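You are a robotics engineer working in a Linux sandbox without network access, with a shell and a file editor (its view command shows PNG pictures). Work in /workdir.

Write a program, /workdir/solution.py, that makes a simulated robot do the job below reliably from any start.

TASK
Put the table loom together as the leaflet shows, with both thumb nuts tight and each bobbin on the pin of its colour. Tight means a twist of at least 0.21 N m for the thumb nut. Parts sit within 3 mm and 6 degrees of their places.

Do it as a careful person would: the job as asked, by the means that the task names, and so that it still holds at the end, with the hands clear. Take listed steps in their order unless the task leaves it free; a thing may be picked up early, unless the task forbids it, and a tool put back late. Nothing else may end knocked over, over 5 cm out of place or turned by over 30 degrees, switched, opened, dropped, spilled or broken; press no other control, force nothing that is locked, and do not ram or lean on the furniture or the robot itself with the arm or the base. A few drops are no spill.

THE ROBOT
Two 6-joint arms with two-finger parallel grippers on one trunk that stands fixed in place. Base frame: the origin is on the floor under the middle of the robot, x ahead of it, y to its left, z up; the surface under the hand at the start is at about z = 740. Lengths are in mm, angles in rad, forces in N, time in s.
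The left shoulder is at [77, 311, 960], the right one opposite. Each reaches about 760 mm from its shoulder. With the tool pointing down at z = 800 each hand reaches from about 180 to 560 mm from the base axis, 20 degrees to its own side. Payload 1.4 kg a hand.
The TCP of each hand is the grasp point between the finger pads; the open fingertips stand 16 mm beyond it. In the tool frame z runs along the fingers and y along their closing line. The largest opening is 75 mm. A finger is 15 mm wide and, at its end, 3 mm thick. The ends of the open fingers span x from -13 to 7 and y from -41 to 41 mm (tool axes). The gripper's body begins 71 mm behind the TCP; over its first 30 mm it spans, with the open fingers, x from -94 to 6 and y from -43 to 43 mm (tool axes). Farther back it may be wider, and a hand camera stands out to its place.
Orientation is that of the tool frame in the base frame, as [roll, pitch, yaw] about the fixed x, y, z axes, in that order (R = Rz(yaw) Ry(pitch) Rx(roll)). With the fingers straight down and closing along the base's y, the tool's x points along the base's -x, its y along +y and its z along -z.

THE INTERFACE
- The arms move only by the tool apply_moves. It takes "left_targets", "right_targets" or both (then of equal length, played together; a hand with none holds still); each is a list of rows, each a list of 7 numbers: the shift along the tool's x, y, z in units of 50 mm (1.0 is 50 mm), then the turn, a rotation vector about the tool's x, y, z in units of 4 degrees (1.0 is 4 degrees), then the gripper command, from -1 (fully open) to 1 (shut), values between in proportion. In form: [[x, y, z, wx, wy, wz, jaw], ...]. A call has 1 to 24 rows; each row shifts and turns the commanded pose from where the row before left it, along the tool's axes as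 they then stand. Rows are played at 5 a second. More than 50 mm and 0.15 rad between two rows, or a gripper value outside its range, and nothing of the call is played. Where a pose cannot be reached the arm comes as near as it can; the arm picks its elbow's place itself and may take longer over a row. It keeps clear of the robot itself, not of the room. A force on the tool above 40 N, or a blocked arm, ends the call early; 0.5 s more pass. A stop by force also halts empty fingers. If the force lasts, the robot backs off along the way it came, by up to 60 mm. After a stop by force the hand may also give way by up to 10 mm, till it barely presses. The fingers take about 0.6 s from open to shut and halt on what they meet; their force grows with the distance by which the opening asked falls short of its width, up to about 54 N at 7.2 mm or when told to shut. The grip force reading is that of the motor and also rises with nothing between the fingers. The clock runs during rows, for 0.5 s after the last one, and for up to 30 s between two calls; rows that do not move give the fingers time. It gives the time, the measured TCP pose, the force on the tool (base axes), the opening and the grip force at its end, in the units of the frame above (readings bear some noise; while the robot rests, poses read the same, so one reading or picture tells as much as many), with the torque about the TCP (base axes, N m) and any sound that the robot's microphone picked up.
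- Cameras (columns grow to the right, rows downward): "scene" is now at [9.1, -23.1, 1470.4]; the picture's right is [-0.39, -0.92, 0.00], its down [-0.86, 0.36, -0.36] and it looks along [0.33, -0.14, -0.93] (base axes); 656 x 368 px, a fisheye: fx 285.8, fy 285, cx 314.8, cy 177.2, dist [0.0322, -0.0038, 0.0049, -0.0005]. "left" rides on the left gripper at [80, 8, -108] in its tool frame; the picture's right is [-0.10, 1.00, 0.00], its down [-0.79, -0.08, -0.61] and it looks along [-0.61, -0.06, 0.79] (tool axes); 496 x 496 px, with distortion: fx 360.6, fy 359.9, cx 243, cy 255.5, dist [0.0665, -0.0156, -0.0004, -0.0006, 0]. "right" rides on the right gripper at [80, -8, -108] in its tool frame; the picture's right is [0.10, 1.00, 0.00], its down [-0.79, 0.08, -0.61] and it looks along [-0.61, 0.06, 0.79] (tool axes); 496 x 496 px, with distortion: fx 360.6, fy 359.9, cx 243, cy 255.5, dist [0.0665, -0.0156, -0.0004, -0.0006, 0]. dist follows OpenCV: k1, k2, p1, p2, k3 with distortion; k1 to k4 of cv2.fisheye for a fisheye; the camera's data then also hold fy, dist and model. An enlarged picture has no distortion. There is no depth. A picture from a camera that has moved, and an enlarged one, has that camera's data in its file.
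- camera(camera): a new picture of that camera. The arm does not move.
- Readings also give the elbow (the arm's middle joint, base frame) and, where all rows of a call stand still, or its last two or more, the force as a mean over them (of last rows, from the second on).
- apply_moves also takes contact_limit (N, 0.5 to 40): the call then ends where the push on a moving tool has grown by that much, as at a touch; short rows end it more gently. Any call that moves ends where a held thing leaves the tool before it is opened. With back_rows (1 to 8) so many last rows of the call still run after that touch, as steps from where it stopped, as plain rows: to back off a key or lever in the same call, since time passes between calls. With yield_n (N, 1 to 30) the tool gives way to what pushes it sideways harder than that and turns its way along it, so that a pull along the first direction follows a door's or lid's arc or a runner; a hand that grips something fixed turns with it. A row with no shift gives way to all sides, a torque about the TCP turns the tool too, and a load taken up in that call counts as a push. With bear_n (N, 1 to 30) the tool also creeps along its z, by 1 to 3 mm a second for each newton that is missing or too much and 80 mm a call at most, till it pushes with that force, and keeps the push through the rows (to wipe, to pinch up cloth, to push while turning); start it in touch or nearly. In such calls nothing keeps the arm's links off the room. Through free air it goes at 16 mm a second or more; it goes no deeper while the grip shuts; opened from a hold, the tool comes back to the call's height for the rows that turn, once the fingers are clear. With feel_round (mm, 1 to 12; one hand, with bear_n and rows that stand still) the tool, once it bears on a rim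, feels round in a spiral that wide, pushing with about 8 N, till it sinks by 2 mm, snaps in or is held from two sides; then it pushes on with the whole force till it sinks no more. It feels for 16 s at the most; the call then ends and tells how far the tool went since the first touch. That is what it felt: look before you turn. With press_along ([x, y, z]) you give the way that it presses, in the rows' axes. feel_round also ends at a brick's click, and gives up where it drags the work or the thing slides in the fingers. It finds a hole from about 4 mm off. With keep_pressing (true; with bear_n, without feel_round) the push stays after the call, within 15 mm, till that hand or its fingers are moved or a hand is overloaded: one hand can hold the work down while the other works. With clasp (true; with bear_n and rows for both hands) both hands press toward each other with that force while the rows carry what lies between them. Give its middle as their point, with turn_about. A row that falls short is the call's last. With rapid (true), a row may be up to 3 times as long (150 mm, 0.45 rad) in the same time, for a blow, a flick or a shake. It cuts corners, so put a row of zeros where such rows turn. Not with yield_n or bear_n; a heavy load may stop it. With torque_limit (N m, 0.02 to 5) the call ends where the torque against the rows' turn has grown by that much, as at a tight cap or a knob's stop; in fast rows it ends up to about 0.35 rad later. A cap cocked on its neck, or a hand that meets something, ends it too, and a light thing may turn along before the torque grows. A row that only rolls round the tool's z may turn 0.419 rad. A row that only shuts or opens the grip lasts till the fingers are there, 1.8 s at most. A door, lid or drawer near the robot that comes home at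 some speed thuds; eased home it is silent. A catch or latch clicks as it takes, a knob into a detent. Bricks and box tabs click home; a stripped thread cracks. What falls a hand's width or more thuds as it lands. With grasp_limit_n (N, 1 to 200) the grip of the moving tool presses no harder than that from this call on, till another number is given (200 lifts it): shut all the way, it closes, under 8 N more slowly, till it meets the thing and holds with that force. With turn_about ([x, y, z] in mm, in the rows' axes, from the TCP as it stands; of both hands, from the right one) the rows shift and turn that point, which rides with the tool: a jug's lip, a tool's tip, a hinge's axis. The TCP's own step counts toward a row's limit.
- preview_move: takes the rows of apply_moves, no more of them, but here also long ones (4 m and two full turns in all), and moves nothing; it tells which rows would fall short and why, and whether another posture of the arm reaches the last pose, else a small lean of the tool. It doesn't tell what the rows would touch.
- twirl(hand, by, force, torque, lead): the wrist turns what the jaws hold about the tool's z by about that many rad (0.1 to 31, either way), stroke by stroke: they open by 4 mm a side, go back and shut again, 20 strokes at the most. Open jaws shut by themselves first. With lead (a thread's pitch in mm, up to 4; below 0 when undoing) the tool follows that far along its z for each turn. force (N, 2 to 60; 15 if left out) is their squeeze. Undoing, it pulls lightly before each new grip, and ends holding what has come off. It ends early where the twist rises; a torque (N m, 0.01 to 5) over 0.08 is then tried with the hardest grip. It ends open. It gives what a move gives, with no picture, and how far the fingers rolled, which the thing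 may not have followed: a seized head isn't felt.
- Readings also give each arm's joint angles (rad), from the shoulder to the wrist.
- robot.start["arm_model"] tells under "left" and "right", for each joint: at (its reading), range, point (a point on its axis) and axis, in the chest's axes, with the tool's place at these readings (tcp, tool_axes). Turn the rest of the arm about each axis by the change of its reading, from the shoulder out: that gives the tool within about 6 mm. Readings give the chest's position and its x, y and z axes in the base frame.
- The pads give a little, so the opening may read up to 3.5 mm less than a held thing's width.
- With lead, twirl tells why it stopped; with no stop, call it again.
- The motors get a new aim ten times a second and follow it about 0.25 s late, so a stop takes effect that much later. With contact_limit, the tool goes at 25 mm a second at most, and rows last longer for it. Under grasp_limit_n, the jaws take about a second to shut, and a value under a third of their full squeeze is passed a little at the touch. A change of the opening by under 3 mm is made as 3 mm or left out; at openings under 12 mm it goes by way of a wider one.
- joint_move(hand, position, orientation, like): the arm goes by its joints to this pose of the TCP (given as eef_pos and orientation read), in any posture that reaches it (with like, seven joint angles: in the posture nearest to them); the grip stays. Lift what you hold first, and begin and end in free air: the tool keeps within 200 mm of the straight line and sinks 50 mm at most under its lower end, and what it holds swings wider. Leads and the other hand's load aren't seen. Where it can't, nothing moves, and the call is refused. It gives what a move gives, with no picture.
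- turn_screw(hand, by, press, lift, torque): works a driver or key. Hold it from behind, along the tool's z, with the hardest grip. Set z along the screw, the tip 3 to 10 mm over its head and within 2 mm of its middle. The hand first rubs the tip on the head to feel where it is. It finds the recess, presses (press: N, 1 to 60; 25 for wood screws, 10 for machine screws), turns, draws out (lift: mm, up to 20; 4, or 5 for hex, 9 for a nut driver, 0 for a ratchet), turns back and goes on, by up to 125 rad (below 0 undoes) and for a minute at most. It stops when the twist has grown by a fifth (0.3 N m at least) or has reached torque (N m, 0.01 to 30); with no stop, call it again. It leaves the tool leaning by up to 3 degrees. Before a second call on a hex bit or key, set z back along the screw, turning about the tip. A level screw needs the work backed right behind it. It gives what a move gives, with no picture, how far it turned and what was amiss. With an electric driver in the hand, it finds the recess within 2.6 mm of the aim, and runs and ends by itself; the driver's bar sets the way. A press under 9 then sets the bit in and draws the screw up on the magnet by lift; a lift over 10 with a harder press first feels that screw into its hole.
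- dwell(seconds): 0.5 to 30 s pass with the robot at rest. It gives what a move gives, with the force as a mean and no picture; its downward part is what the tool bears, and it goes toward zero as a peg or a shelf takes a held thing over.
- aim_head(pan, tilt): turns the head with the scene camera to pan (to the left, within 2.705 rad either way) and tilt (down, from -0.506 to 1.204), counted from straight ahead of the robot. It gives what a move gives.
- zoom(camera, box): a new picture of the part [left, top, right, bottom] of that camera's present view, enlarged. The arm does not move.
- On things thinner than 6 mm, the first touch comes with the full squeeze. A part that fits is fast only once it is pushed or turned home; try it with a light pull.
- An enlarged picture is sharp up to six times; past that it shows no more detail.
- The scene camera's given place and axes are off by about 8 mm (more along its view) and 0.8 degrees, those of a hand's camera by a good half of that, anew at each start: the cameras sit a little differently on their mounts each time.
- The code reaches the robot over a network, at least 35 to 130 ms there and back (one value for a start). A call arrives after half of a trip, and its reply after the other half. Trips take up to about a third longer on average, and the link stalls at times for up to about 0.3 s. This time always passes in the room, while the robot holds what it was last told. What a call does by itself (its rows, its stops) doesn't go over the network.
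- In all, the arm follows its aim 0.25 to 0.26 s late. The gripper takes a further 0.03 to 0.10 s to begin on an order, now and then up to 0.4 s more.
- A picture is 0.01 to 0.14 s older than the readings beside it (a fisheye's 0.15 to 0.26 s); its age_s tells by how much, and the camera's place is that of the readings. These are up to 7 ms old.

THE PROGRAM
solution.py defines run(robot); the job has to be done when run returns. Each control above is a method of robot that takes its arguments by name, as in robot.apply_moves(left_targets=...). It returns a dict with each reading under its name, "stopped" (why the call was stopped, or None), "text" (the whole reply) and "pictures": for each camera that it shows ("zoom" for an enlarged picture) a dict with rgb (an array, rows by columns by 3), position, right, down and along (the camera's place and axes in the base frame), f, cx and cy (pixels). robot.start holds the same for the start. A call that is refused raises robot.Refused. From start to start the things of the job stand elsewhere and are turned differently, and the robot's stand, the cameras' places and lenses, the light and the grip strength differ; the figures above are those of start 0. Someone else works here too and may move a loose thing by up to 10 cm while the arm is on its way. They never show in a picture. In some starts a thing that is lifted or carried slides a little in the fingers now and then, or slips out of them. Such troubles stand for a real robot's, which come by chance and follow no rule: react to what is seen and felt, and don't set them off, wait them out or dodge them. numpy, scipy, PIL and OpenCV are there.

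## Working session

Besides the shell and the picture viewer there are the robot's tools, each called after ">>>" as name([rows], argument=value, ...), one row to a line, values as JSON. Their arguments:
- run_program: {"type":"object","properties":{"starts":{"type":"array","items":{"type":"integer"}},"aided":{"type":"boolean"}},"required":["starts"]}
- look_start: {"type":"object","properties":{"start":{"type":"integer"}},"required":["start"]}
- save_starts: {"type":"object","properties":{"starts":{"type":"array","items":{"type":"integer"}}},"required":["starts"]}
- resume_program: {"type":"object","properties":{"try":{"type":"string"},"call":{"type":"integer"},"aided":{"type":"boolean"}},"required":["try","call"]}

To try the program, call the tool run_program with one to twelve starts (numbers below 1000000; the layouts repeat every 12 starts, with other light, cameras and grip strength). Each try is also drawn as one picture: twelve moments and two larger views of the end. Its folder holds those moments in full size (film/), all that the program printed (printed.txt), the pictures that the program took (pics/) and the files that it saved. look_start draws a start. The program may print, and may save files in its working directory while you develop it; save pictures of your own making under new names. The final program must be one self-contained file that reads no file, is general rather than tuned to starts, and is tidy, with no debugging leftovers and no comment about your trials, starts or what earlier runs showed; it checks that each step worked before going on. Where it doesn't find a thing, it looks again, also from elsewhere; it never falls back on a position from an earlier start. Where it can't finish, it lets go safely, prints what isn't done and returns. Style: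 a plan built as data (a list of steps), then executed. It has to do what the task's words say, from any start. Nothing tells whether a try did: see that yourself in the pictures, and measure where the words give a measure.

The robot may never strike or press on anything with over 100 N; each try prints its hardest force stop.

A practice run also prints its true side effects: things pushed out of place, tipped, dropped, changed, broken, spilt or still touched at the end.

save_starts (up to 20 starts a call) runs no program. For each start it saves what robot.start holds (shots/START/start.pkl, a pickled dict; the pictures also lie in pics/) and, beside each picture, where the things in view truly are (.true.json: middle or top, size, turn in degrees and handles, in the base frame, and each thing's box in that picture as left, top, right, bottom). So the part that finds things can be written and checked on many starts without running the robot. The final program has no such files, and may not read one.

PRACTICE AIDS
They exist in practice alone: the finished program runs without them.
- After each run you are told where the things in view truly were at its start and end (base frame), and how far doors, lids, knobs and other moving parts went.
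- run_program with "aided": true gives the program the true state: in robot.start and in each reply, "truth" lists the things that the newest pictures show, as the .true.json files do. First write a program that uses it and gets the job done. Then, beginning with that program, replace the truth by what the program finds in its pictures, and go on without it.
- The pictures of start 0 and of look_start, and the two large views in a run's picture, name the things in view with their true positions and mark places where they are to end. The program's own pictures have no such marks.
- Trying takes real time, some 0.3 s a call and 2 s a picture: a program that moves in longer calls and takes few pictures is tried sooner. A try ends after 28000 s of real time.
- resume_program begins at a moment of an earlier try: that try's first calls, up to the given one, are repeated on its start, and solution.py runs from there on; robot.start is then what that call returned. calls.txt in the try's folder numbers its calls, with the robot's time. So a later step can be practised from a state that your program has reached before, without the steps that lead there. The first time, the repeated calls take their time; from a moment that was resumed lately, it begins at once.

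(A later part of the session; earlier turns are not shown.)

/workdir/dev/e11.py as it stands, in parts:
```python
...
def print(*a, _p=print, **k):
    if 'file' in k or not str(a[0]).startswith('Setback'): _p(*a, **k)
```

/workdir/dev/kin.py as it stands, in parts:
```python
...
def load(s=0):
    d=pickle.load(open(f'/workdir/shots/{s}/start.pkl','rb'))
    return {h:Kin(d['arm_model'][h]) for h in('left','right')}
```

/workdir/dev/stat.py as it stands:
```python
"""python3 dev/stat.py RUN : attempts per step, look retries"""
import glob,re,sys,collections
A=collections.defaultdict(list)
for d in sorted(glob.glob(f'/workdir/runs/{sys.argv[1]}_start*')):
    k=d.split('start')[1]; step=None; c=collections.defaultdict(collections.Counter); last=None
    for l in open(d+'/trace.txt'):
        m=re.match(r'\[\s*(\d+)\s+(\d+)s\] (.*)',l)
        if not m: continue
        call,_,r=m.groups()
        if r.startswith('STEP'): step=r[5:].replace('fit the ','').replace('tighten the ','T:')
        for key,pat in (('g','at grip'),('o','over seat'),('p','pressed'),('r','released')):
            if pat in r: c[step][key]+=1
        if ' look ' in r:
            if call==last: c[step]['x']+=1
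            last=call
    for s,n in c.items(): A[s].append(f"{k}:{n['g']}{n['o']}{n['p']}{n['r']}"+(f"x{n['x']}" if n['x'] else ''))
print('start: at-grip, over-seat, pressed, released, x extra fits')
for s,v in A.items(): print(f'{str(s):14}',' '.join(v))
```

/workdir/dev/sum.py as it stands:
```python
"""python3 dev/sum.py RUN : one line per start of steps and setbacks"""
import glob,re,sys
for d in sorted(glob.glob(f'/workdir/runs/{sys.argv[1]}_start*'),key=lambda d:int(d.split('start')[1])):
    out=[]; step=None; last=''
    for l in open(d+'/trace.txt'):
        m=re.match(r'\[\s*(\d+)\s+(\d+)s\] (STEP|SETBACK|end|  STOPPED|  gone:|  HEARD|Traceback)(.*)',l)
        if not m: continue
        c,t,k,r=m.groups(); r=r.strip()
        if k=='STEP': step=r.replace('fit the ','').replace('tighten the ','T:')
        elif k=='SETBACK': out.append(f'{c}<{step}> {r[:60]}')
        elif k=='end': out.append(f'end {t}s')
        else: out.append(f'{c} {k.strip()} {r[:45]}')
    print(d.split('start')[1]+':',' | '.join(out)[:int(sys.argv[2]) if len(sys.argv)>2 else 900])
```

>>> run_program(starts=[72,73,74,75,76,77,78,79,80,81,82,83], aided=true)

```text
start 72: the program ran to its end; ended at 1600 s after 979 calls; force stops 0; side effects: none; picture: runs/034_start72/film.png
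truly, at the start (base frame, mm): loom side middle [560.0, 295.0, 797.0], turned -90.0 degrees; top rail middle [560.0, 195.0, 750.0], turned -90.0 degrees; loom side middle [560.0, 245.0, 797.0], turned -90.0 degrees; top rail middle [560.0, 145.0, 750.0], turned -90.0 degrees; kilim roller middle [585.0, -322.0, 760.0], turned -91.0 degrees; warp roller middle [648.0, -323.0, 760.0], turned -91.0 degrees; slatted heddle middle [560.0, 95.0, 803.0], turned 0.0 degrees; weaving comb middle [483.0, -411.0, 790.0], turned -1.0 degrees; red bobbin middle [519.0, -353.0, 766.0], turned -91.0 degrees; blue bobbin middle [521.0, -229.0, 766.0], turned -91.0 degrees; yellow bobbin middle [520.0, -291.0, 766.0], turned -91.0 degrees; thumb nut middle [458.0, -261.0, 751.0], turned 89.0 degrees; thumb nut middle [458.0, -326.0, 751.0], turned 89.0 degrees; red yarn tray middle [554.0, -322.0, 747.0], turned -91.0 degrees; orange napkin middle [619.0, -567.0, 758.0], its own corners [[627.0, -548.0, 741.0], [721.0, -593.0, 741.0], [531.0, -557.0, 780.0], [483.0, -553.0, 741.0]], 22% lying open; yellow t-shirt middle [635.0, 434.0, 775.0], its own corners (two of the hem, then the upper outer ends) [[656.0, 344.0, 754.0], [669.0, 429.0, 742.0], [707.0, 504.0, 741.0], [545.0, 395.0, 744.0]], the middle of its top edge [594.0, 520.0, 744.0], 22% lying open
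truly, at the end (base frame, mm): loom side middle [610.0, 5.0, 801.0], turned -90.0 degrees; top rail middle [610.0, 5.0, 838.0], turned -90.0 degrees; loom side middle [610.0, -145.0, 801.0], turned -90.0 degrees; top rail middle [610.0, -146.0, 838.0], turned -90.0 degrees; kilim roller middle [551.0, -71.0, 818.0], turned -90.0 degrees; warp roller middle [670.0, -71.0, 818.0], turned -90.0 degrees; slatted heddle middle [610.0, -70.0, 807.0], turned -90.0 degrees; weaving comb middle [485.0, -134.0, 794.0], turned 90.0 degrees; red bobbin middle [485.0, 8.0, 784.0], turned -61.0 degrees; blue bobbin middle [484.0, -34.0, 784.0], turned -37.0 degrees; yellow bobbin middle [484.0, -76.0, 784.0], turned -71.0 degrees; thumb nut middle [610.0, -145.0, 851.0], turned 128.0 degrees; thumb nut middle [610.0, 5.0, 851.0], turned 80.0 degrees; red yarn tray middle [555.0, -322.0, 747.0], turned -91.0 degrees; red frame tray middle [560.0, 195.0, 747.0], turned -90.0 degrees; yellow t-shirt middle [635.0, 434.0, 775.0], its own corners (two of the hem, then the upper outer ends) [[656.0, 344.0, 754.0], [669.0, 429.0, 742.0], [707.0, 504.0, 741.0], [545.0, 395.0, 744.0]], the middle of its top edge [594.0, 520.0, 744.0], 22% lying open
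The loom is put together.

start 73: the program ran to its end; ended at 1432 s after 918 calls; force stops 0; side effects: none; picture: runs/034_start73/film.png
truly, at the start (base frame, mm): loom side middle [560.0, 295.0, 797.0], turned -90.0 degrees; top rail middle [560.0, 195.0, 750.0], turned -90.0 degrees; loom side middle [560.0, 245.0, 797.0], turned -90.0 degrees; top rail middle [560.0, 145.0, 750.0], turned -90.0 degrees; kilim roller middle [585.0, -340.0, 760.0], turned -91.0 degrees; warp roller middle [648.0, -342.0, 760.0], turned -91.0 degrees; slatted heddle middle [560.0, 95.0, 803.0], turned 0.0 degrees; weaving comb middle [483.0, -429.0, 790.0], turned -1.0 degrees; red bobbin middle [520.0, -371.0, 766.0], turned -91.0 degrees; blue bobbin middle [522.0, -247.0, 766.0], turned -91.0 degrees; yellow bobbin middle [508.0, -325.0, 766.0], turned -81.0 degrees; thumb nut middle [459.0, -278.0, 751.0], turned 89.0 degrees; thumb nut middle [458.0, -343.0, 751.0], turned 89.0 degrees; yellow t-shirt middle [635.0, 434.0, 775.0], its own corners (two of the hem, then the upper outer ends) [[656.0, 344.0, 754.0], [669.0, 429.0, 742.0], [707.0, 504.0, 741.0], [545.0, 395.0, 744.0]], the middle of its top edge [594.0, 520.0, 744.0], 22% lying open; red yarn tray middle [554.0, -340.0, 747.0], turned -91.0 degrees; red frame tray middle [560.0, 195.0, 747.0], turned -90.0 degrees
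truly, at the end (base frame, mm): loom side middle [610.0, 5.0, 801.0], turned -91.0 degrees; top rail middle [611.0, 5.0, 838.0], turned -90.0 degrees; loom side middle [610.0, -145.0, 801.0], turned -90.0 degrees; top rail middle [610.0, -145.0, 838.0], turned -90.0 degrees; kilim roller middle [550.0, -70.0, 818.0], turned -90.0 degrees; warp roller middle [670.0, -71.0, 818.0], turned -90.0 degrees; slatted heddle middle [610.0, -70.0, 807.0], turned -90.0 degrees; weaving comb middle [485.0, -134.0, 794.0], turned 90.0 degrees; red bobbin middle [485.0, 8.0, 784.0], turned -48.0 degrees; blue bobbin middle [485.0, -34.0, 784.0], turned -31.0 degrees; yellow bobbin middle [484.0, -76.0, 784.0], turned -10.0 degrees; thumb nut middle [610.0, -145.0, 851.0], turned 158.0 degrees; thumb nut middle [610.0, 5.0, 851.0], turned 92.0 degrees; red yarn tray middle [555.0, -340.0, 747.0], turned -91.0 degrees; red frame tray middle [560.0, 195.0, 747.0], turned -90.0 degrees; yellow t-shirt middle [635.0, 434.0, 775.0], its own corners (two of the hem, then the upper outer ends) [[656.0, 344.0, 754.0], [669.0, 429.0, 742.0], [707.0, 504.0, 741.0], [545.0, 395.0, 744.0]], the middle of its top edge [594.0, 520.0, 744.0], 22% lying open
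The loom is put together.

start 74: the program ran to its end; ended at 1330 s after 876 calls; force stops 0; side effects: none; picture: runs/034_start74/film.png
truly, at the start (base frame, mm): loom side middle [560.0, 295.0, 797.0], turned -90.0 degrees; top rail middle [560.0, 195.0, 750.0], turned -90.0 degrees; loom side middle [560.0, 245.0, 797.0], turned -90.0 degrees; top rail middle [560.0, 145.0, 750.0], turned -90.0 degrees; kilim roller middle [581.0, -336.0, 760.0], turned -88.0 degrees; warp roller middle [644.0, -334.0, 760.0], turned -88.0 degrees; slatted heddle middle [560.0, 95.0, 803.0], turned 0.0 degrees; weaving comb middle [482.0, -429.0, 790.0], turned 2.0 degrees; red bobbin middle [534.0, -390.0, 766.0], turned 97.0 degrees; blue bobbin middle [513.0, -246.0, 766.0], turned -88.0 degrees; yellow bobbin middle [524.0, -327.0, 766.0], turned 145.0 degrees; thumb nut middle [452.0, -280.0, 751.0], turned 92.0 degrees; thumb nut middle [454.0, -345.0, 751.0], turned 92.0 degrees; red yarn tray middle [550.0, -337.0, 747.0], turned -88.0 degrees; yellow t-shirt middle [635.0, 434.0, 775.0], its own corners (two of the hem, then the upper outer ends) [[656.0, 344.0, 754.0], [669.0, 429.0, 742.0], [707.0, 504.0, 741.0], [545.0, 395.0, 744.0]], the middle of its top edge [594.0, 520.0, 744.0], 22% lying open; orange napkin middle [619.0, -567.0, 758.0], its own corners [[627.0, -548.0, 741.0], [721.0, -593.0, 741.0], [531.0, -557.0, 780.0], [483.0, -553.0, 741.0]], 22% lying open
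truly, at the end (base frame, mm): loom side middle [610.0, 5.0, 801.0], turned -91.0 degrees; top rail middle [610.0, 5.0, 838.0], turned -91.0 degrees; loom side middle [610.0, -145.0, 801.0], turned -90.0 degrees; top rail middle [609.0, -145.0, 838.0], turned -91.0 degrees; kilim roller middle [550.0, -71.0, 818.0], turned -90.0 degrees; warp roller middle [670.0, -69.0, 818.0], turned -90.0 degrees; slatted heddle middle [610.0, -70.0, 807.0], turned -90.0 degrees; weaving comb middle [485.0, -133.0, 794.0], turned 90.0 degrees; red bobbin middle [484.0, 8.0, 784.0], turned 157.0 degrees; blue bobbin middle [485.0, -34.0, 784.0], turned -67.0 degrees; yellow bobbin middle [484.0, -76.0, 784.0], turned 165.0 degrees; thumb nut middle [610.0, -145.0, 851.0], turned 166.0 degrees; thumb nut middle [610.0, 5.0, 851.0], turned 90.0 degrees; red yarn tray middle [551.0, -337.0, 747.0], turned -88.0 degrees; red frame tray middle [560.0, 195.0, 747.0], turned -90.0 degrees; yellow t-shirt middle [635.0, 434.0, 775.0], its own corners (two of the hem, then the upper outer ends) [[656.0, 344.0, 754.0], [669.0, 429.0, 742.0], [707.0, 504.0, 741.0], [545.0, 395.0, 744.0]], the middle of its top edge [594.0, 520.0, 744.0], 22% lying open
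The loom is put together.

start 75: the program ran to its end; ended at 1275 s after 818 calls; force stops 0; side effects: none; picture: runs/034_start75/film.png
truly, at the start (base frame, mm): loom side middle [560.0, 395.0, 797.0], turned -90.0 degrees; top rail middle [560.0, 295.0, 750.0], turned -90.0 degrees; loom side middle [560.0, 345.0, 797.0], turned -90.0 degrees; top rail middle [560.0, 245.0, 750.0], turned -90.0 degrees; kilim roller middle [591.0, -235.0, 760.0], turned -90.0 degrees; warp roller middle [654.0, -235.0, 760.0], turned -90.0 degrees; slatted heddle middle [560.0, 195.0, 803.0], turned 0.0 degrees; weaving comb middle [490.0, -325.0, 790.0], turned 0.0 degrees; red bobbin middle [526.0, -267.0, 766.0], turned -90.0 degrees; blue bobbin middle [526.0, -143.0, 766.0], turned -90.0 degrees; yellow bobbin middle [541.0, -200.0, 766.0], turned 30.0 degrees; thumb nut middle [464.0, -175.0, 751.0], turned 90.0 degrees; thumb nut middle [464.0, -240.0, 751.0], turned 90.0 degrees; red frame tray middle [560.0, 295.0, 747.0], turned -90.0 degrees; loom board middle [585.0, 30.0, 766.0], turned -90.0 degrees; orange napkin middle [619.0, -467.0, 758.0], its own corners [[628.0, -448.0, 741.0], [721.0, -492.0, 741.0], [531.0, -457.0, 780.0], [483.0, -453.0, 741.0]], 22% lying open
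truly, at the end (base frame, mm): loom side middle [610.0, 105.0, 801.0], turned -90.0 degrees; top rail middle [610.0, 105.0, 838.0], turned -90.0 degrees; loom side middle [610.0, -45.0, 801.0], turned -90.0 degrees; top rail middle [610.0, -45.0, 838.0], turned -90.0 degrees; kilim roller middle [551.0, 29.0, 818.0], turned -90.0 degrees; warp roller middle [670.0, 29.0, 818.0], turned -90.0 degrees; slatted heddle middle [610.0, 30.0, 807.0], turned -90.0 degrees; weaving comb middle [485.0, -33.0, 794.0], turned 90.0 degrees; red bobbin middle [485.0, 108.0, 784.0], turned -62.0 degrees; blue bobbin middle [484.0, 66.0, 784.0], turned -90.0 degrees; yellow bobbin middle [485.0, 24.0, 784.0], turned 61.0 degrees; thumb nut middle [610.0, -45.0, 851.0], turned 157.0 degrees; thumb nut middle [610.0, 105.0, 851.0], turned 39.0 degrees; red frame tray middle [560.0, 295.0, 747.0], turned -90.0 degrees; red yarn tray middle [561.0, -235.0, 747.0], turned -90.0 degrees; orange napkin middle [619.0, -467.0, 758.0], its own corners [[628.0, -448.0, 741.0], [721.0, -492.0, 741.0], [531.0, -457.0, 780.0], [483.0, -453.0, 741.0]], 22% lying open
The loom is put together.

start 76: the program ran to its end; ended at 1535 s after 955 calls; force stops 0; side effects: none; picture: runs/034_start76/film.png
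truly, at the start (base frame, mm): loom side middle [560.0, 245.0, 797.0], turned -90.0 degrees; top rail middle [560.0, 145.0, 750.0], turned -90.0 degrees; loom side middle [560.0, 195.0, 797.0], turned -90.0 degrees; top rail middle [560.0, 95.0, 750.0], turned -90.0 degrees; kilim roller middle [587.0, -381.0, 760.0], turned -90.0 degrees; warp roller middle [650.0, -381.0, 760.0], turned -90.0 degrees; slatted heddle middle [560.0, 45.0, 803.0], turned 0.0 degrees; weaving comb middle [486.0, -471.0, 790.0], turned 0.0 degrees; red bobbin middle [540.0, -395.0, 766.0], turned -179.0 degrees; blue bobbin middle [523.0, -289.0, 766.0], turned -90.0 degrees; yellow bobbin middle [522.0, -351.0, 766.0], turned -90.0 degrees; thumb nut middle [461.0, -321.0, 751.0], turned 90.0 degrees; thumb nut middle [460.0, -386.0, 751.0], turned 90.0 degrees; red yarn tray middle [556.0, -381.0, 747.0], turned -90.0 degrees; yellow t-shirt middle [635.0, 384.0, 775.0], its own corners (two of the hem, then the upper outer ends) [[656.0, 294.0, 754.0], [669.0, 379.0, 742.0], [707.0, 454.0, 741.0], [545.0, 345.0, 744.0]], the middle of its top edge [594.0, 470.0, 744.0], 22% lying open; orange napkin middle [619.0, -617.0, 758.0], its own corners [[627.0, -598.0, 741.0], [721.0, -643.0, 741.0], [531.0, -607.0, 780.0], [483.0, -603.0, 741.0]], 22% lying open
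truly, at the end (base frame, mm): loom side middle [610.0, -46.0, 801.0], turned -90.0 degrees; top rail middle [609.0, -45.0, 838.0], turned -90.0 degrees; loom side middle [610.0, -196.0, 801.0], turned -90.0 degrees; top rail middle [610.0, -196.0, 838.0], turned -90.0 degrees; kilim roller middle [550.0, -122.0, 818.0], turned -90.0 degrees; warp roller middle [669.0, -122.0, 818.0], turned -90.0 degrees; slatted heddle middle [609.0, -121.0, 807.0], turned -90.0 degrees; weaving comb middle [485.0, -185.0, 794.0], turned 91.0 degrees; red bobbin middle [484.0, -43.0, 784.0], turned -90.0 degrees; blue bobbin middle [484.0, -85.0, 784.0], turned -19.0 degrees; yellow bobbin middle [484.0, -127.0, 784.0], turned -55.0 degrees; thumb nut middle [610.0, -196.0, 851.0], turned 90.0 degrees; thumb nut middle [610.0, -46.0, 851.0], turned 104.0 degrees; red yarn tray middle [557.0, -381.0, 747.0], turned -90.0 degrees; yellow t-shirt middle [635.0, 384.0, 775.0], its own corners (two of the hem, then the upper outer ends) [[656.0, 294.0, 754.0], [669.0, 379.0, 742.0], [707.0, 454.0, 741.0], [545.0, 345.0, 744.0]], the middle of its top edge [594.0, 470.0, 744.0], 22% lying open; red frame tray middle [559.0, 144.0, 747.0], turned -89.0 degrees
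The loom is put together.

start 77: the program ran to its end; ended at 1442 s after 936 calls; force stops 0; side effects: none; picture: runs/034_start77/film.png
truly, at the start (base frame, mm): loom side middle [549.0, 237.0, 797.0], turned -86.0 degrees; top rail middle [555.0, 138.0, 750.0], turned -86.0 degrees; loom side middle [552.0, 188.0, 797.0], turned -86.0 degrees; top rail middle [558.0, 88.0, 750.0], turned -86.0 degrees; kilim roller middle [584.0, -376.0, 760.0], turned -87.0 degrees; warp roller middle [647.0, -373.0, 760.0], turned -87.0 degrees; slatted heddle middle [561.0, 38.0, 803.0], turned 4.0 degrees; weaving comb middle [487.0, -471.0, 790.0], turned 3.0 degrees; red bobbin middle [521.0, -411.0, 766.0], turned -87.0 degrees; blue bobbin middle [515.0, -287.0, 766.0], turned -87.0 degrees; yellow bobbin middle [518.0, -349.0, 766.0], turned -87.0 degrees; thumb nut middle [454.0, -322.0, 751.0], turned 93.0 degrees; thumb nut middle [457.0, -387.0, 751.0], turned 93.0 degrees; yellow t-shirt middle [635.0, 384.0, 775.0], its own corners (two of the hem, then the upper outer ends) [[656.0, 294.0, 754.0], [669.0, 379.0, 742.0], [707.0, 454.0, 741.0], [545.0, 345.0, 744.0]], the middle of its top edge [594.0, 470.0, 744.0], 22% lying open; red yarn tray middle [553.0, -378.0, 747.0], turned -87.0 degrees
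truly, at the end (base frame, mm): loom side middle [614.0, -46.0, 801.0], turned -91.0 degrees; top rail middle [614.0, -46.0, 838.0], turned -92.0 degrees; loom side middle [611.0, -196.0, 801.0], turned -91.0 degrees; top rail middle [611.0, -196.0, 838.0], turned -91.0 degrees; kilim roller middle [553.0, -120.0, 818.0], turned -91.0 degrees; warp roller middle [672.0, -122.0, 818.0], turned 89.0 degrees; slatted heddle middle [612.0, -121.0, 807.0], turned -91.0 degrees; weaving comb middle [486.0, -183.0, 794.0], turned 90.0 degrees; red bobbin middle [488.0, -41.0, 784.0], turned -59.0 degrees; blue bobbin middle [487.0, -83.0, 784.0], turned 24.0 degrees; yellow bobbin middle [487.0, -125.0, 784.0], turned -57.0 degrees; thumb nut middle [611.0, -196.0, 851.0], turned 97.0 degrees; thumb nut middle [614.0, -46.0, 851.0], turned 79.0 degrees; red yarn tray middle [553.0, -378.0, 747.0], turned -87.0 degrees; yellow t-shirt middle [635.0, 384.0, 775.0], its own corners (two of the hem, then the upper outer ends) [[656.0, 294.0, 754.0], [669.0, 379.0, 742.0], [707.0, 454.0, 741.0], [545.0, 345.0, 744.0]], the middle of its top edge [594.0, 470.0, 744.0], 22% lying open; red frame tray middle [555.0, 138.0, 747.0], turned -86.0 degrees
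The loom is put together.

start 78: the program ran to its end; ended at 1409 s after 888 calls; force stops 0; side effects: none; picture: runs/034_start78/film.png
truly, at the start (base frame, mm): loom side middle [560.0, 395.0, 797.0], turned -90.0 degrees; top rail middle [560.0, 295.0, 750.0], turned -90.0 degrees; loom side middle [560.0, 345.0, 797.0], turned -90.0 degrees; top rail middle [560.0, 245.0, 750.0], turned -90.0 degrees; kilim roller middle [580.0, -235.0, 760.0], turned -91.0 degrees; warp roller middle [643.0, -236.0, 760.0], turned -91.0 degrees; slatted heddle middle [560.0, 195.0, 803.0], turned 0.0 degrees; weaving comb middle [478.0, -324.0, 790.0], turned -1.0 degrees; red bobbin middle [515.0, -266.0, 766.0], turned -91.0 degrees; blue bobbin middle [517.0, -142.0, 766.0], turned -91.0 degrees; yellow bobbin middle [516.0, -204.0, 766.0], turned -91.0 degrees; thumb nut middle [454.0, -173.0, 751.0], turned 89.0 degrees; thumb nut middle [453.0, -238.0, 751.0], turned 89.0 degrees; red frame tray middle [560.0, 295.0, 747.0], turned -90.0 degrees; orange napkin middle [619.0, -467.0, 758.0], its own corners [[628.0, -448.0, 741.0], [721.0, -492.0, 741.0], [531.0, -457.0, 780.0], [483.0, -453.0, 741.0]], 22% lying open; red yarn tray middle [550.0, -235.0, 747.0], turned -91.0 degrees
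truly, at the end (base frame, mm): loom side middle [611.0, 105.0, 801.0], turned -90.0 degrees; top rail middle [611.0, 105.0, 838.0], turned -90.0 degrees; loom side middle [610.0, -45.0, 801.0], turned -90.0 degrees; top rail middle [610.0, -45.0, 838.0], turned -90.0 degrees; kilim roller middle [551.0, 30.0, 818.0], turned -90.0 degrees; warp roller middle [670.0, 31.0, 818.0], turned -90.0 degrees; slatted heddle middle [610.0, 30.0, 807.0], turned -90.0 degrees; weaving comb middle [485.0, -34.0, 794.0], turned 90.0 degrees; red bobbin middle [485.0, 108.0, 784.0], turned -67.0 degrees; blue bobbin middle [485.0, 66.0, 784.0], turned -77.0 degrees; yellow bobbin middle [485.0, 24.0, 784.0], turned -72.0 degrees; thumb nut middle [610.0, -45.0, 851.0], turned 142.0 degrees; thumb nut middle [611.0, 105.0, 851.0], turned 33.0 degrees; red frame tray middle [560.0, 295.0, 747.0], turned -90.0 degrees; red yarn tray middle [551.0, -235.0, 747.0], turned -91.0 degrees; orange napkin middle [619.0, -467.0, 758.0], its own corners [[628.0, -448.0, 741.0], [721.0, -492.0, 741.0], [531.0, -457.0, 780.0], [483.0, -453.0, 741.0]], 22% lying open
The loom is put together.

start 79: the program ran to its end; ended at 1360 s after 910 calls; force stops 0; side effects: none; picture: runs/034_start79/film.png
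truly, at the start (base frame, mm): loom side middle [560.0, 295.0, 797.0], turned -90.0 degrees; top rail middle [560.0, 195.0, 750.0], turned -90.0 degrees; loom side middle [560.0, 245.0, 797.0], turned -90.0 degrees; top rail middle [560.0, 145.0, 750.0], turned -90.0 degrees; kilim roller middle [598.0, -336.0, 760.0], turned -88.0 degrees; warp roller middle [661.0, -334.0, 760.0], turned -88.0 degrees; slatted heddle middle [560.0, 95.0, 803.0], turned 0.0 degrees; weaving comb middle [500.0, -429.0, 790.0], turned 2.0 degrees; red bobbin middle [523.0, -369.0, 766.0], turned -167.0 degrees; blue bobbin middle [530.0, -246.0, 766.0], turned -88.0 degrees; yellow bobbin middle [532.0, -308.0, 766.0], turned -88.0 degrees; thumb nut middle [469.0, -280.0, 751.0], turned 92.0 degrees; thumb nut middle [471.0, -345.0, 751.0], turned 92.0 degrees; yellow t-shirt middle [635.0, 434.0, 775.0], its own corners (two of the hem, then the upper outer ends) [[656.0, 344.0, 754.0], [669.0, 429.0, 742.0], [707.0, 504.0, 741.0], [545.0, 395.0, 744.0]], the middle of its top edge [594.0, 520.0, 744.0], 22% lying open; red yarn tray middle [567.0, -337.0, 747.0], turned -88.0 degrees; red frame tray middle [560.0, 195.0, 747.0], turned -90.0 degrees
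truly, at the end (base frame, mm): loom side middle [610.0, 5.0, 801.0], turned -90.0 degrees; top rail middle [610.0, 5.0, 838.0], turned -91.0 degrees; loom side middle [610.0, -145.0, 801.0], turned -90.0 degrees; top rail middle [610.0, -145.0, 838.0], turned -90.0 degrees; kilim roller middle [551.0, -69.0, 818.0], turned -90.0 degrees; warp roller middle [670.0, -71.0, 818.0], turned -90.0 degrees; slatted heddle middle [610.0, -70.0, 807.0], turned -90.0 degrees; weaving comb middle [485.0, -134.0, 794.0], turned 90.0 degrees; red bobbin middle [485.0, 8.0, 784.0], turned -138.0 degrees; blue bobbin middle [484.0, -34.0, 784.0], turned -36.0 degrees; yellow bobbin middle [484.0, -76.0, 784.0], turned -69.0 degrees; thumb nut middle [610.0, -145.0, 851.0], turned 92.0 degrees; thumb nut middle [610.0, 5.0, 851.0], turned 90.0 degrees; red yarn tray middle [567.0, -337.0, 747.0], turned -88.0 degrees; red frame tray middle [560.0, 195.0, 747.0], turned -90.0 degrees; yellow t-shirt middle [635.0, 434.0, 775.0], its own corners (two of the hem, then the upper outer ends) [[656.0, 344.0, 754.0], [669.0, 429.0, 742.0], [707.0, 504.0, 741.0], [545.0, 395.0, 744.0]], the middle of its top edge [594.0, 520.0, 744.0], 22% lying open
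The loom is put together.

start 80: the program ran to its end; ended at 1257 s after 835 calls; force stops 0; side effects: none; picture: runs/034_start80/film.png
truly, at the start (base frame, mm): loom side middle [560.0, 295.0, 797.0], turned -90.0 degrees; top rail middle [560.0, 195.0, 750.0], turned -90.0 degrees; loom side middle [560.0, 245.0, 797.0], turned -90.0 degrees; top rail middle [560.0, 145.0, 750.0], turned -90.0 degrees; kilim roller middle [596.0, -325.0, 760.0], turned -92.0 degrees; warp roller middle [659.0, -328.0, 760.0], turned -92.0 degrees; slatted heddle middle [560.0, 95.0, 803.0], turned 0.0 degrees; weaving comb middle [492.0, -411.0, 790.0], turned -2.0 degrees; red bobbin middle [530.0, -354.0, 766.0], turned -92.0 degrees; blue bobbin middle [535.0, -231.0, 766.0], turned -92.0 degrees; yellow bobbin middle [533.0, -292.0, 766.0], turned -92.0 degrees; thumb nut middle [472.0, -260.0, 751.0], turned 88.0 degrees; thumb nut middle [469.0, -325.0, 751.0], turned 88.0 degrees; red yarn tray middle [566.0, -324.0, 747.0], turned -92.0 degrees; yellow t-shirt middle [635.0, 434.0, 775.0], its own corners (two of the hem, then the upper outer ends) [[656.0, 344.0, 754.0], [669.0, 429.0, 742.0], [707.0, 504.0, 741.0], [545.0, 395.0, 744.0]], the middle of its top edge [594.0, 520.0, 744.0], 22% lying open; orange napkin middle [619.0, -567.0, 758.0], its own corners [[627.0, -548.0, 741.0], [721.0, -593.0, 741.0], [531.0, -557.0, 780.0], [483.0, -553.0, 741.0]], 22% lying open
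truly, at the end (base frame, mm): loom side middle [610.0, 5.0, 801.0], turned -90.0 degrees; top rail middle [610.0, 5.0, 838.0], turned -90.0 degrees; loom side middle [610.0, -145.0, 801.0], turned -90.0 degrees; top rail middle [610.0, -145.0, 838.0], turned -90.0 degrees; kilim roller middle [550.0, -70.0, 818.0], turned -90.0 degrees; warp roller middle [670.0, -71.0, 818.0], turned -90.0 degrees; slatted heddle middle [610.0, -70.0, 807.0], turned -90.0 degrees; weaving comb middle [485.0, -134.0, 794.0], turned 90.0 degrees; red bobbin middle [484.0, 8.0, 784.0], turned -53.0 degrees; blue bobbin middle [484.0, -34.0, 784.0], turned -41.0 degrees; yellow bobbin middle [484.0, -76.0, 784.0], turned -73.0 degrees; thumb nut middle [610.0, -145.0, 851.0], turned 160.0 degrees; thumb nut middle [610.0, 5.0, 851.0], turned 87.0 degrees; red yarn tray middle [566.0, -324.0, 747.0], turned -92.0 degrees; red frame tray middle [560.0, 195.0, 747.0], turned -90.0 degrees; yellow t-shirt middle [635.0, 434.0, 775.0], its own corners (two of the hem, then the upper outer ends) [[656.0, 344.0, 754.0], [669.0, 429.0, 742.0], [707.0, 504.0, 741.0], [545.0, 395.0, 744.0]], the middle of its top edge [594.0, 520.0, 744.0], 22% lying open
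The loom is put together.

start 81: the program ran to its end; ended at 1320 s after 867 calls; force stops 0; side effects: none; picture: runs/034_start81/film.png
truly, at the start (base frame, mm): loom side middle [560.0, 395.0, 797.0], turned -90.0 degrees; top rail middle [560.0, 295.0, 750.0], turned -90.0 degrees; loom side middle [560.0, 345.0, 797.0], turned -90.0 degrees; top rail middle [560.0, 245.0, 750.0], turned -90.0 degrees; kilim roller middle [591.0, -235.0, 760.0], turned -90.0 degrees; warp roller middle [654.0, -235.0, 760.0], turned -90.0 degrees; slatted heddle middle [560.0, 195.0, 803.0], turned 0.0 degrees; weaving comb middle [490.0, -325.0, 790.0], turned 0.0 degrees; red bobbin middle [526.0, -267.0, 766.0], turned -90.0 degrees; blue bobbin middle [526.0, -143.0, 766.0], turned -90.0 degrees; yellow bobbin middle [513.0, -210.0, 766.0], turned 85.0 degrees; thumb nut middle [464.0, -175.0, 751.0], turned 90.0 degrees; thumb nut middle [464.0, -240.0, 751.0], turned 90.0 degrees; red frame tray middle [560.0, 295.0, 747.0], turned -90.0 degrees; loom board middle [585.0, 30.0, 766.0], turned -90.0 degrees; orange napkin middle [619.0, -467.0, 758.0], its own corners [[627.0, -448.0, 741.0], [721.0, -493.0, 741.0], [531.0, -457.0, 780.0], [483.0, -453.0, 741.0]], 22% lying open
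truly, at the end (base frame, mm): loom side middle [610.0, 105.0, 801.0], turned -90.0 degrees; top rail middle [610.0, 105.0, 838.0], turned -90.0 degrees; loom side middle [610.0, -45.0, 801.0], turned -90.0 degrees; top rail middle [609.0, -45.0, 838.0], turned -90.0 degrees; kilim roller middle [550.0, 29.0, 818.0], turned -90.0 degrees; warp roller middle [670.0, 29.0, 818.0], turned -90.0 degrees; slatted heddle middle [610.0, 30.0, 807.0], turned -90.0 degrees; weaving comb middle [485.0, -34.0, 794.0], turned 90.0 degrees; red bobbin middle [485.0, 108.0, 784.0], turned -61.0 degrees; blue bobbin middle [484.0, 66.0, 784.0], turned -128.0 degrees; yellow bobbin middle [484.0, 24.0, 784.0], turned 135.0 degrees; thumb nut middle [610.0, -45.0, 851.0], turned 152.0 degrees; thumb nut middle [610.0, 105.0, 851.0], turned 41.0 degrees; red frame tray middle [560.0, 295.0, 747.0], turned -90.0 degrees; red yarn tray middle [561.0, -235.0, 747.0], turned -90.0 degrees; orange napkin middle [619.0, -467.0, 758.0], its own corners [[627.0, -448.0, 741.0], [721.0, -493.0, 741.0], [531.0, -457.0, 780.0], [483.0, -453.0, 741.0]], 22% lying open
The loom is put together.

start 82: the program ran to its end; ended at 1459 s after 914 calls; force stops 0; side effects: none; picture: runs/034_start82/film.png
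truly, at the start (base frame, mm): loom side middle [560.0, 345.0, 797.0], turned -90.0 degrees; top rail middle [560.0, 245.0, 750.0], turned -90.0 degrees; loom side middle [560.0, 295.0, 797.0], turned -90.0 degrees; top rail middle [560.0, 195.0, 750.0], turned -90.0 degrees; kilim roller middle [602.0, -291.0, 760.0], turned -91.0 degrees; warp roller middle [665.0, -292.0, 760.0], turned -91.0 degrees; slatted heddle middle [560.0, 145.0, 803.0], turned 0.0 degrees; weaving comb middle [500.0, -379.0, 790.0], turned -1.0 degrees; red bobbin middle [537.0, -321.0, 766.0], turned -91.0 degrees; blue bobbin middle [539.0, -197.0, 766.0], turned -91.0 degrees; yellow bobbin middle [538.0, -259.0, 766.0], turned -91.0 degrees; thumb nut middle [476.0, -228.0, 751.0], turned 89.0 degrees; thumb nut middle [475.0, -293.0, 751.0], turned 89.0 degrees; red yarn tray middle [571.0, -290.0, 747.0], turned -91.0 degrees; orange napkin middle [619.0, -517.0, 758.0], its own corners [[628.0, -498.0, 741.0], [722.0, -542.0, 741.0], [531.0, -507.0, 780.0], [483.0, -503.0, 741.0]], 22% lying open
truly, at the end (base frame, mm): loom side middle [610.0, 55.0, 801.0], turned -90.0 degrees; top rail middle [611.0, 55.0, 838.0], turned -90.0 degrees; loom side middle [610.0, -95.0, 801.0], turned -90.0 degrees; top rail middle [611.0, -95.0, 838.0], turned -90.0 degrees; kilim roller middle [551.0, -21.0, 818.0], turned -90.0 degrees; warp roller middle [670.0, -20.0, 818.0], turned -90.0 degrees; slatted heddle middle [610.0, -20.0, 807.0], turned -90.0 degrees; weaving comb middle [485.0, -84.0, 794.0], turned 90.0 degrees; red bobbin middle [484.0, 58.0, 784.0], turned -66.0 degrees; blue bobbin middle [485.0, 16.0, 784.0], turned -41.0 degrees; yellow bobbin middle [484.0, -26.0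, 784.0], turned -61.0 degrees; thumb nut middle [610.0, -95.0, 851.0], turned 173.0 degrees; thumb nut middle [610.0, 55.0, 851.0], turned 160.0 degrees; red yarn tray middle [572.0, -290.0, 747.0], turned -91.0 degrees; red frame tray middle [560.0, 245.0, 747.0], turned -90.0 degrees; yellow t-shirt middle [634.0, 484.0, 775.0], its own corners (two of the hem, then the upper outer ends) [[655.0, 395.0, 754.0], [669.0, 479.0, 742.0], [706.0, 554.0, 741.0], [545.0, 445.0, 744.0]], the middle of its top edge [593.0, 570.0, 744.0], 22% lying open
The loom is put together.

start 83: the program ran to its end; ended at 1618 s after 1021 calls; force stops 0; side effects: none; picture: runs/034_start83/film.png
truly, at the start (base frame, mm): loom side middle [560.0, 295.0, 797.0], turned -90.0 degrees; top rail middle [560.0, 195.0, 750.0], turned -90.0 degrees; loom side middle [560.0, 245.0, 797.0], turned -90.0 degrees; top rail middle [560.0, 145.0, 750.0], turned -90.0 degrees; kilim roller middle [601.0, -331.0, 760.0], turned -90.0 degrees; warp roller middle [664.0, -331.0, 760.0], turned -90.0 degrees; slatted heddle middle [560.0, 95.0, 803.0], turned 0.0 degrees; weaving comb middle [500.0, -422.0, 790.0], turned 0.0 degrees; red bobbin middle [536.0, -363.0, 766.0], turned -90.0 degrees; blue bobbin middle [536.0, -239.0, 766.0], turned -90.0 degrees; yellow bobbin middle [536.0, -301.0, 766.0], turned -90.0 degrees; thumb nut middle [474.0, -272.0, 751.0], turned 90.0 degrees; thumb nut middle [474.0, -337.0, 751.0], turned 90.0 degrees; red yarn tray middle [570.0, -331.0, 747.0], turned -90.0 degrees; yellow t-shirt middle [635.0, 434.0, 775.0], its own corners (two of the hem, then the upper outer ends) [[656.0, 344.0, 754.0], [669.0, 429.0, 742.0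], [707.0, 504.0, 741.0], [545.0, 395.0, 744.0]], the middle of its top edge [594.0, 520.0, 744.0], 22% lying open; orange napkin middle [619.0, -567.0, 758.0], its own corners [[627.0, -548.0, 741.0], [721.0, -593.0, 741.0], [531.0, -557.0, 780.0], [483.0, -553.0, 741.0]], 22% lying open
truly, at the end (base frame, mm): loom side middle [610.0, 5.0, 801.0], turned -90.0 degrees; top rail middle [610.0, 5.0, 838.0], turned -90.0 degrees; loom side middle [610.0, -145.0, 801.0], turned -90.0 degrees; top rail middle [610.0, -145.0, 838.0], turned -90.0 degrees; kilim roller middle [550.0, -70.0, 818.0], turned -90.0 degrees; warp roller middle [670.0, -71.0, 818.0], turned 90.0 degrees; slatted heddle middle [610.0, -70.0, 807.0], turned -90.0 degrees; weaving comb middle [485.0, -134.0, 794.0], turned 90.0 degrees; red bobbin middle [485.0, 8.0, 784.0], turned -86.0 degrees; blue bobbin middle [484.0, -34.0, 784.0], turned -40.0 degrees; yellow bobbin middle [484.0, -76.0, 784.0], turned -70.0 degrees; thumb nut middle [610.0, -145.0, 851.0], turned 163.0 degrees; thumb nut middle [610.0, 5.0, 851.0], turned 162.0 degrees; red yarn tray middle [570.0, -331.0, 747.0], turned -90.0 degrees; red frame tray middle [560.0, 195.0, 747.0], turned -90.0 degrees; yellow t-shirt middle [635.0, 434.0, 775.0], its own corners (two of the hem, then the upper outer ends) [[656.0, 344.0, 754.0], [669.0, 429.0, 742.0], [707.0, 504.0, 741.0], [545.0, 395.0, 744.0]], the middle of its top edge [594.0, 520.0, 744.0], 22% lying open
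The loom is put together.
```

```bash
cd /workdir; python3 dev/sum.py 034 230; python3 dev/stat.py 034; grep -h "heddle at\|  poke [0-9]" runs/034_start*/trace.txt | cut -c1-170
```

```text
72: 314<right nut> the nut is not seen | 323 gone: nut None [ 458.7 -261.2  743.5] | 567<T:right nut> the nut does not go down | end 4563s
73: end 4344s
74: end 4048s
75: end 3775s
76: 242 gone: bobbin red [ 540.3 -396.2  743.7] | end 4281s
77: end 4357s
78: end 3942s
79: end 4106s
80: end 3747s
81: end 3840s
82: 310<right nut> the nut is not seen | 319 gone: nut None [ 476.2 -228.2  743.6] | end 4265s
83: end 4662s
start: at-grip, over-seat, pressed, released, x extra fits
right side     72:2211 73:1111x1 74:1111 75:1111 76:1111x1 77:1211 78:1211 79:1111 80:2111 81:1111 82:1111 83:3111
left side      72:1111 73:1211 74:1211 75:1111 76:1211 77:1111 78:1111 79:1111 80:1211 81:1211 82:1111 83:1111
heddle         72:1111x3 73:1421 74:1111 75:1111 76:1311x6 77:1321x1 78:1211 79:1421x1 80:1111x3 81:1111 82:1111 83:1211x2
warp roller    72:1111 73:1111 74:2111 75:1111 76:2111 77:3222 78:1211 79:1111x2 80:1111 81:1111 82:1111 83:2322
kilim roller   72:2111 73:1111 74:2111 75:1211 76:1111x1 77:2211 78:1111 79:1211 80:1111 81:1111 82:1111 83:1111
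right rail     72:1111 73:1111 74:2111 75:1111 76:1211 77:1111 78:1111 79:1111 80:1111 81:1111 82:1121 83:1121
left rail      72:1111 73:1111 74:1111 75:1111 76:1111 77:2211 78:1111 79:2411 80:1211 81:1111 82:1111x2 83:1111
right nut      72:1211x2 73:1111 74:1111 75:1111 76:1111 77:1111 78:1111 79:1111 80:1111 81:1111 82:1111x2 83:1111
T:right nut    72:2000 73:1000 74:1000x1 75:2000x2 76:8000x7 77:1000 78:1000x8 79:2000x1 80:2000 81:1000 82:1000x2 83:1000
left nut       72:1111 73:1211 74:1111 75:1111 76:1211 77:1111 78:1111 79:2211 80:1111 81:1111x2 82:1121 83:1111
T:left nut     72:2000 73:2000 74:2000 75:1000 76:2000 77:8000x1 78:2000 79:2000 80:1000 81:1000x1 82:1000 83:1000
yellow bobbin  72:1311 73:1111 74:1111 75:1111 76:1211 77:1111 78:1111 79:1111 80:1111 81:1111 82:1111 83:1111
blue bobbin    72:1211 73:1111 74:1311 75:1111 76:1111 77:1111 78:1111 79:1111 80:1211 81:1111 82:1111 83:1111
red bobbin     72:1111 73:1111 74:1111 75:1211 76:1111 77:1111 78:1111 79:2211 80:1111 81:1111 82:1111 83:1211x1
comb           72:1111x4 73:1111 74:2111x1 75:1211 76:1111 77:1111 78:1311x2 79:1111 80:1111 81:1111 82:1121x2 83:1111
[783 4039s]   heddle at -0.42 truth-est [1.  0.6 0.6]* tilt 0
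[682 3636s]   heddle at -1.02 truth-est [-0.   0.2  0.5]* tilt 0
[843 4162s]   poke 2.2 right [ 666. -185.  826.] lean 60 az 50 tiltY -49 spare 100 room 0.54 x [ 0.5 -0.7 -0.4]
[881 4253s]   poke 1.8 right [ 551. -185.  829.] lean 45 az 70 tiltY 21 spare 92 room 0.56 x [-0.3  0.7  0.6]
[653 3335s]   heddle at -0.56 truth-est [1.  1.1 0.7]* tilt 0
[837 3939s]   poke 1.7 left [550.  43. 829.] lean 45 az -70 tiltY 21 spare 96 room 0.83 x [ 0.3  0.7 -0.6]
[626 3148s]   heddle at -0.57 truth-est [0.4 0.3 0.9]* tilt 0
[712 3609s]   heddle at -0.69 truth-est [-0.4 -0.5 -0.1]* tilt 0
[878 4106s]   poke 2.3 left [665.  -7. 826.] lean 60 az -50 tiltY 49 spare 54 room 0.78 x [ 0.5  0.7 -0.4]
[920 4200s]   poke 1.7 left [550.  -7. 829.] lean 45 az -70 tiltY 21 spare 77 room 0.96 x [ 0.3  0.7 -0.6]
[723 3724s]   heddle at -0.49 truth-est [ 1.5 -0.8  0.6]* tilt 0
[897 4255s]   poke 1.7 left [552.  -6. 829.] lean 45 az -70 tiltY 21 spare 78 room 0.96 x [ 0.3  0.7 -0.6]
[671 3242s]   heddle at -0.17 truth-est [0.3 1.2 0.6]* tilt 0
[853 3843s]   poke 1.8 left [551. 143. 829.] lean 45 az -70 tiltY 21 spare 115 room 0.65 x [ 0.3  0.7 -0.6]
[687 3450s]   heddle at -0.79 truth-est [ 0.6 -0.7  0.7]* tilt 0
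[854 3977s]   poke 2.1 left [664.  44. 827.] lean 60 az -50 tiltY 49 spare 72 room 0.73 x [ 0.5  0.7 -0.4]
[647 3152s]   heddle at -1.01 truth-est [ 2.3 -0.6  0.4]* tilt 0
[654 3172s]   heddle at -0.77 truth-est [ 1.5 -1.6  0.3]* tilt 0
[815 3695s]   poke 2.1 right [665. -82. 826.] lean 60 az 50 tiltY -49 spare 87 room 0.68 x [ 0.5 -0.7 -0.4]
[664 3476s]   heddle at -0.45 truth-est [ 0.8 -0.4  0.2]* tilt 0
[829 4043s]   poke 2.1 left [665.  94. 826.] lean 60 az -50 tiltY 49 spare 89 room 0.67 x [ 0.5  0.7 -0.4]
[875 4166s]   poke 1.7 left [550.  94. 829.] lean 45 az -70 tiltY 21 spare 110 room 0.77 x [ 0.3  0.7 -0.6]
[741 3950s]   heddle at -0.33 truth-est [0.4 0.5 0.4]* tilt 0
[906 4420s]   poke 2.3 right [ 665. -184.  826.] lean 60 az 50 tiltY -49 spare 95 room 0.47 x [ 0.5 -0.7 -0.4]
[940 4498s]   poke 2.1 left [668.  43. 826.] lean 60 az -60 tiltY 49 spare 61 room 0.58 x [ 0.6  0.6 -0.4]
[984 4590s]   poke 1.8 right [ 551. -184.  829.] lean 45 az 70 tiltY 21 spare 90 room 0.61 x [-0.3  0.7  0.6]
```

```bash
cd /workdir && python3 - <<'EOF'
import pickle,re,glob
def looks(run):
    with open(run+'/looks.pkl','rb') as f:
        while True:
            try: yield pickle.load(f)
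            except EOFError: return
for run in sorted(glob.glob('/workdir/runs/034_start*')):
    steps=[(int(re.match(r'\[\s*(\d+)',l)[1]),l.split('STEP')[1].strip()) for l in open(run+'/trace.txt') if 'STEP' in l]
    last=None; out=[]
    for d in looks(run):
        for t in d['truth'] or []:
            if 'board' in t['name']:
                k=(round(t['centre'][0]),round(t['centre'][1]),t.get('turn',t.get('yaw')))
                if k!=last: st=[s for c,s in steps if c<=d['calls']] or ['x']; out.append(f"{d['calls']}{''.join(w[0] for w in st[-1].split() if w!='the')}:{k}"); last=k
    print(run[-2:],' '.join(out)[:400])
EOF
```

```text
72 34frs:(585, -70, -90.0)
73 34frs:(585, -70, -90.0)
74 34frs:(585, -70, -90.0)
75 34frs:(585, 30, -90.0)
76 34frs:(585, -120, -90.0) 63frs:(584, -120, -90.0) 430trn:(584, -121, -90.0) 467trn:(585, -121, -90.0)
77 34frs:(585, -120, -90.0) 415trn:(584, -120, -90.0) 422trn:(585, -120, -90.0) 609tln:(586, -120, -90.0) 623tln:(586, -121, -91.0) 666tln:(587, -121, -91.0)
78 34frs:(585, 30, -90.0)
79 34frs:(585, -70, -90.0)
80 34frs:(585, -70, -90.0)
81 44frs:(585, 30, -90.0)
82 34frs:(585, -20, -90.0)
83 34frs:(585, -70, -90.0)
```

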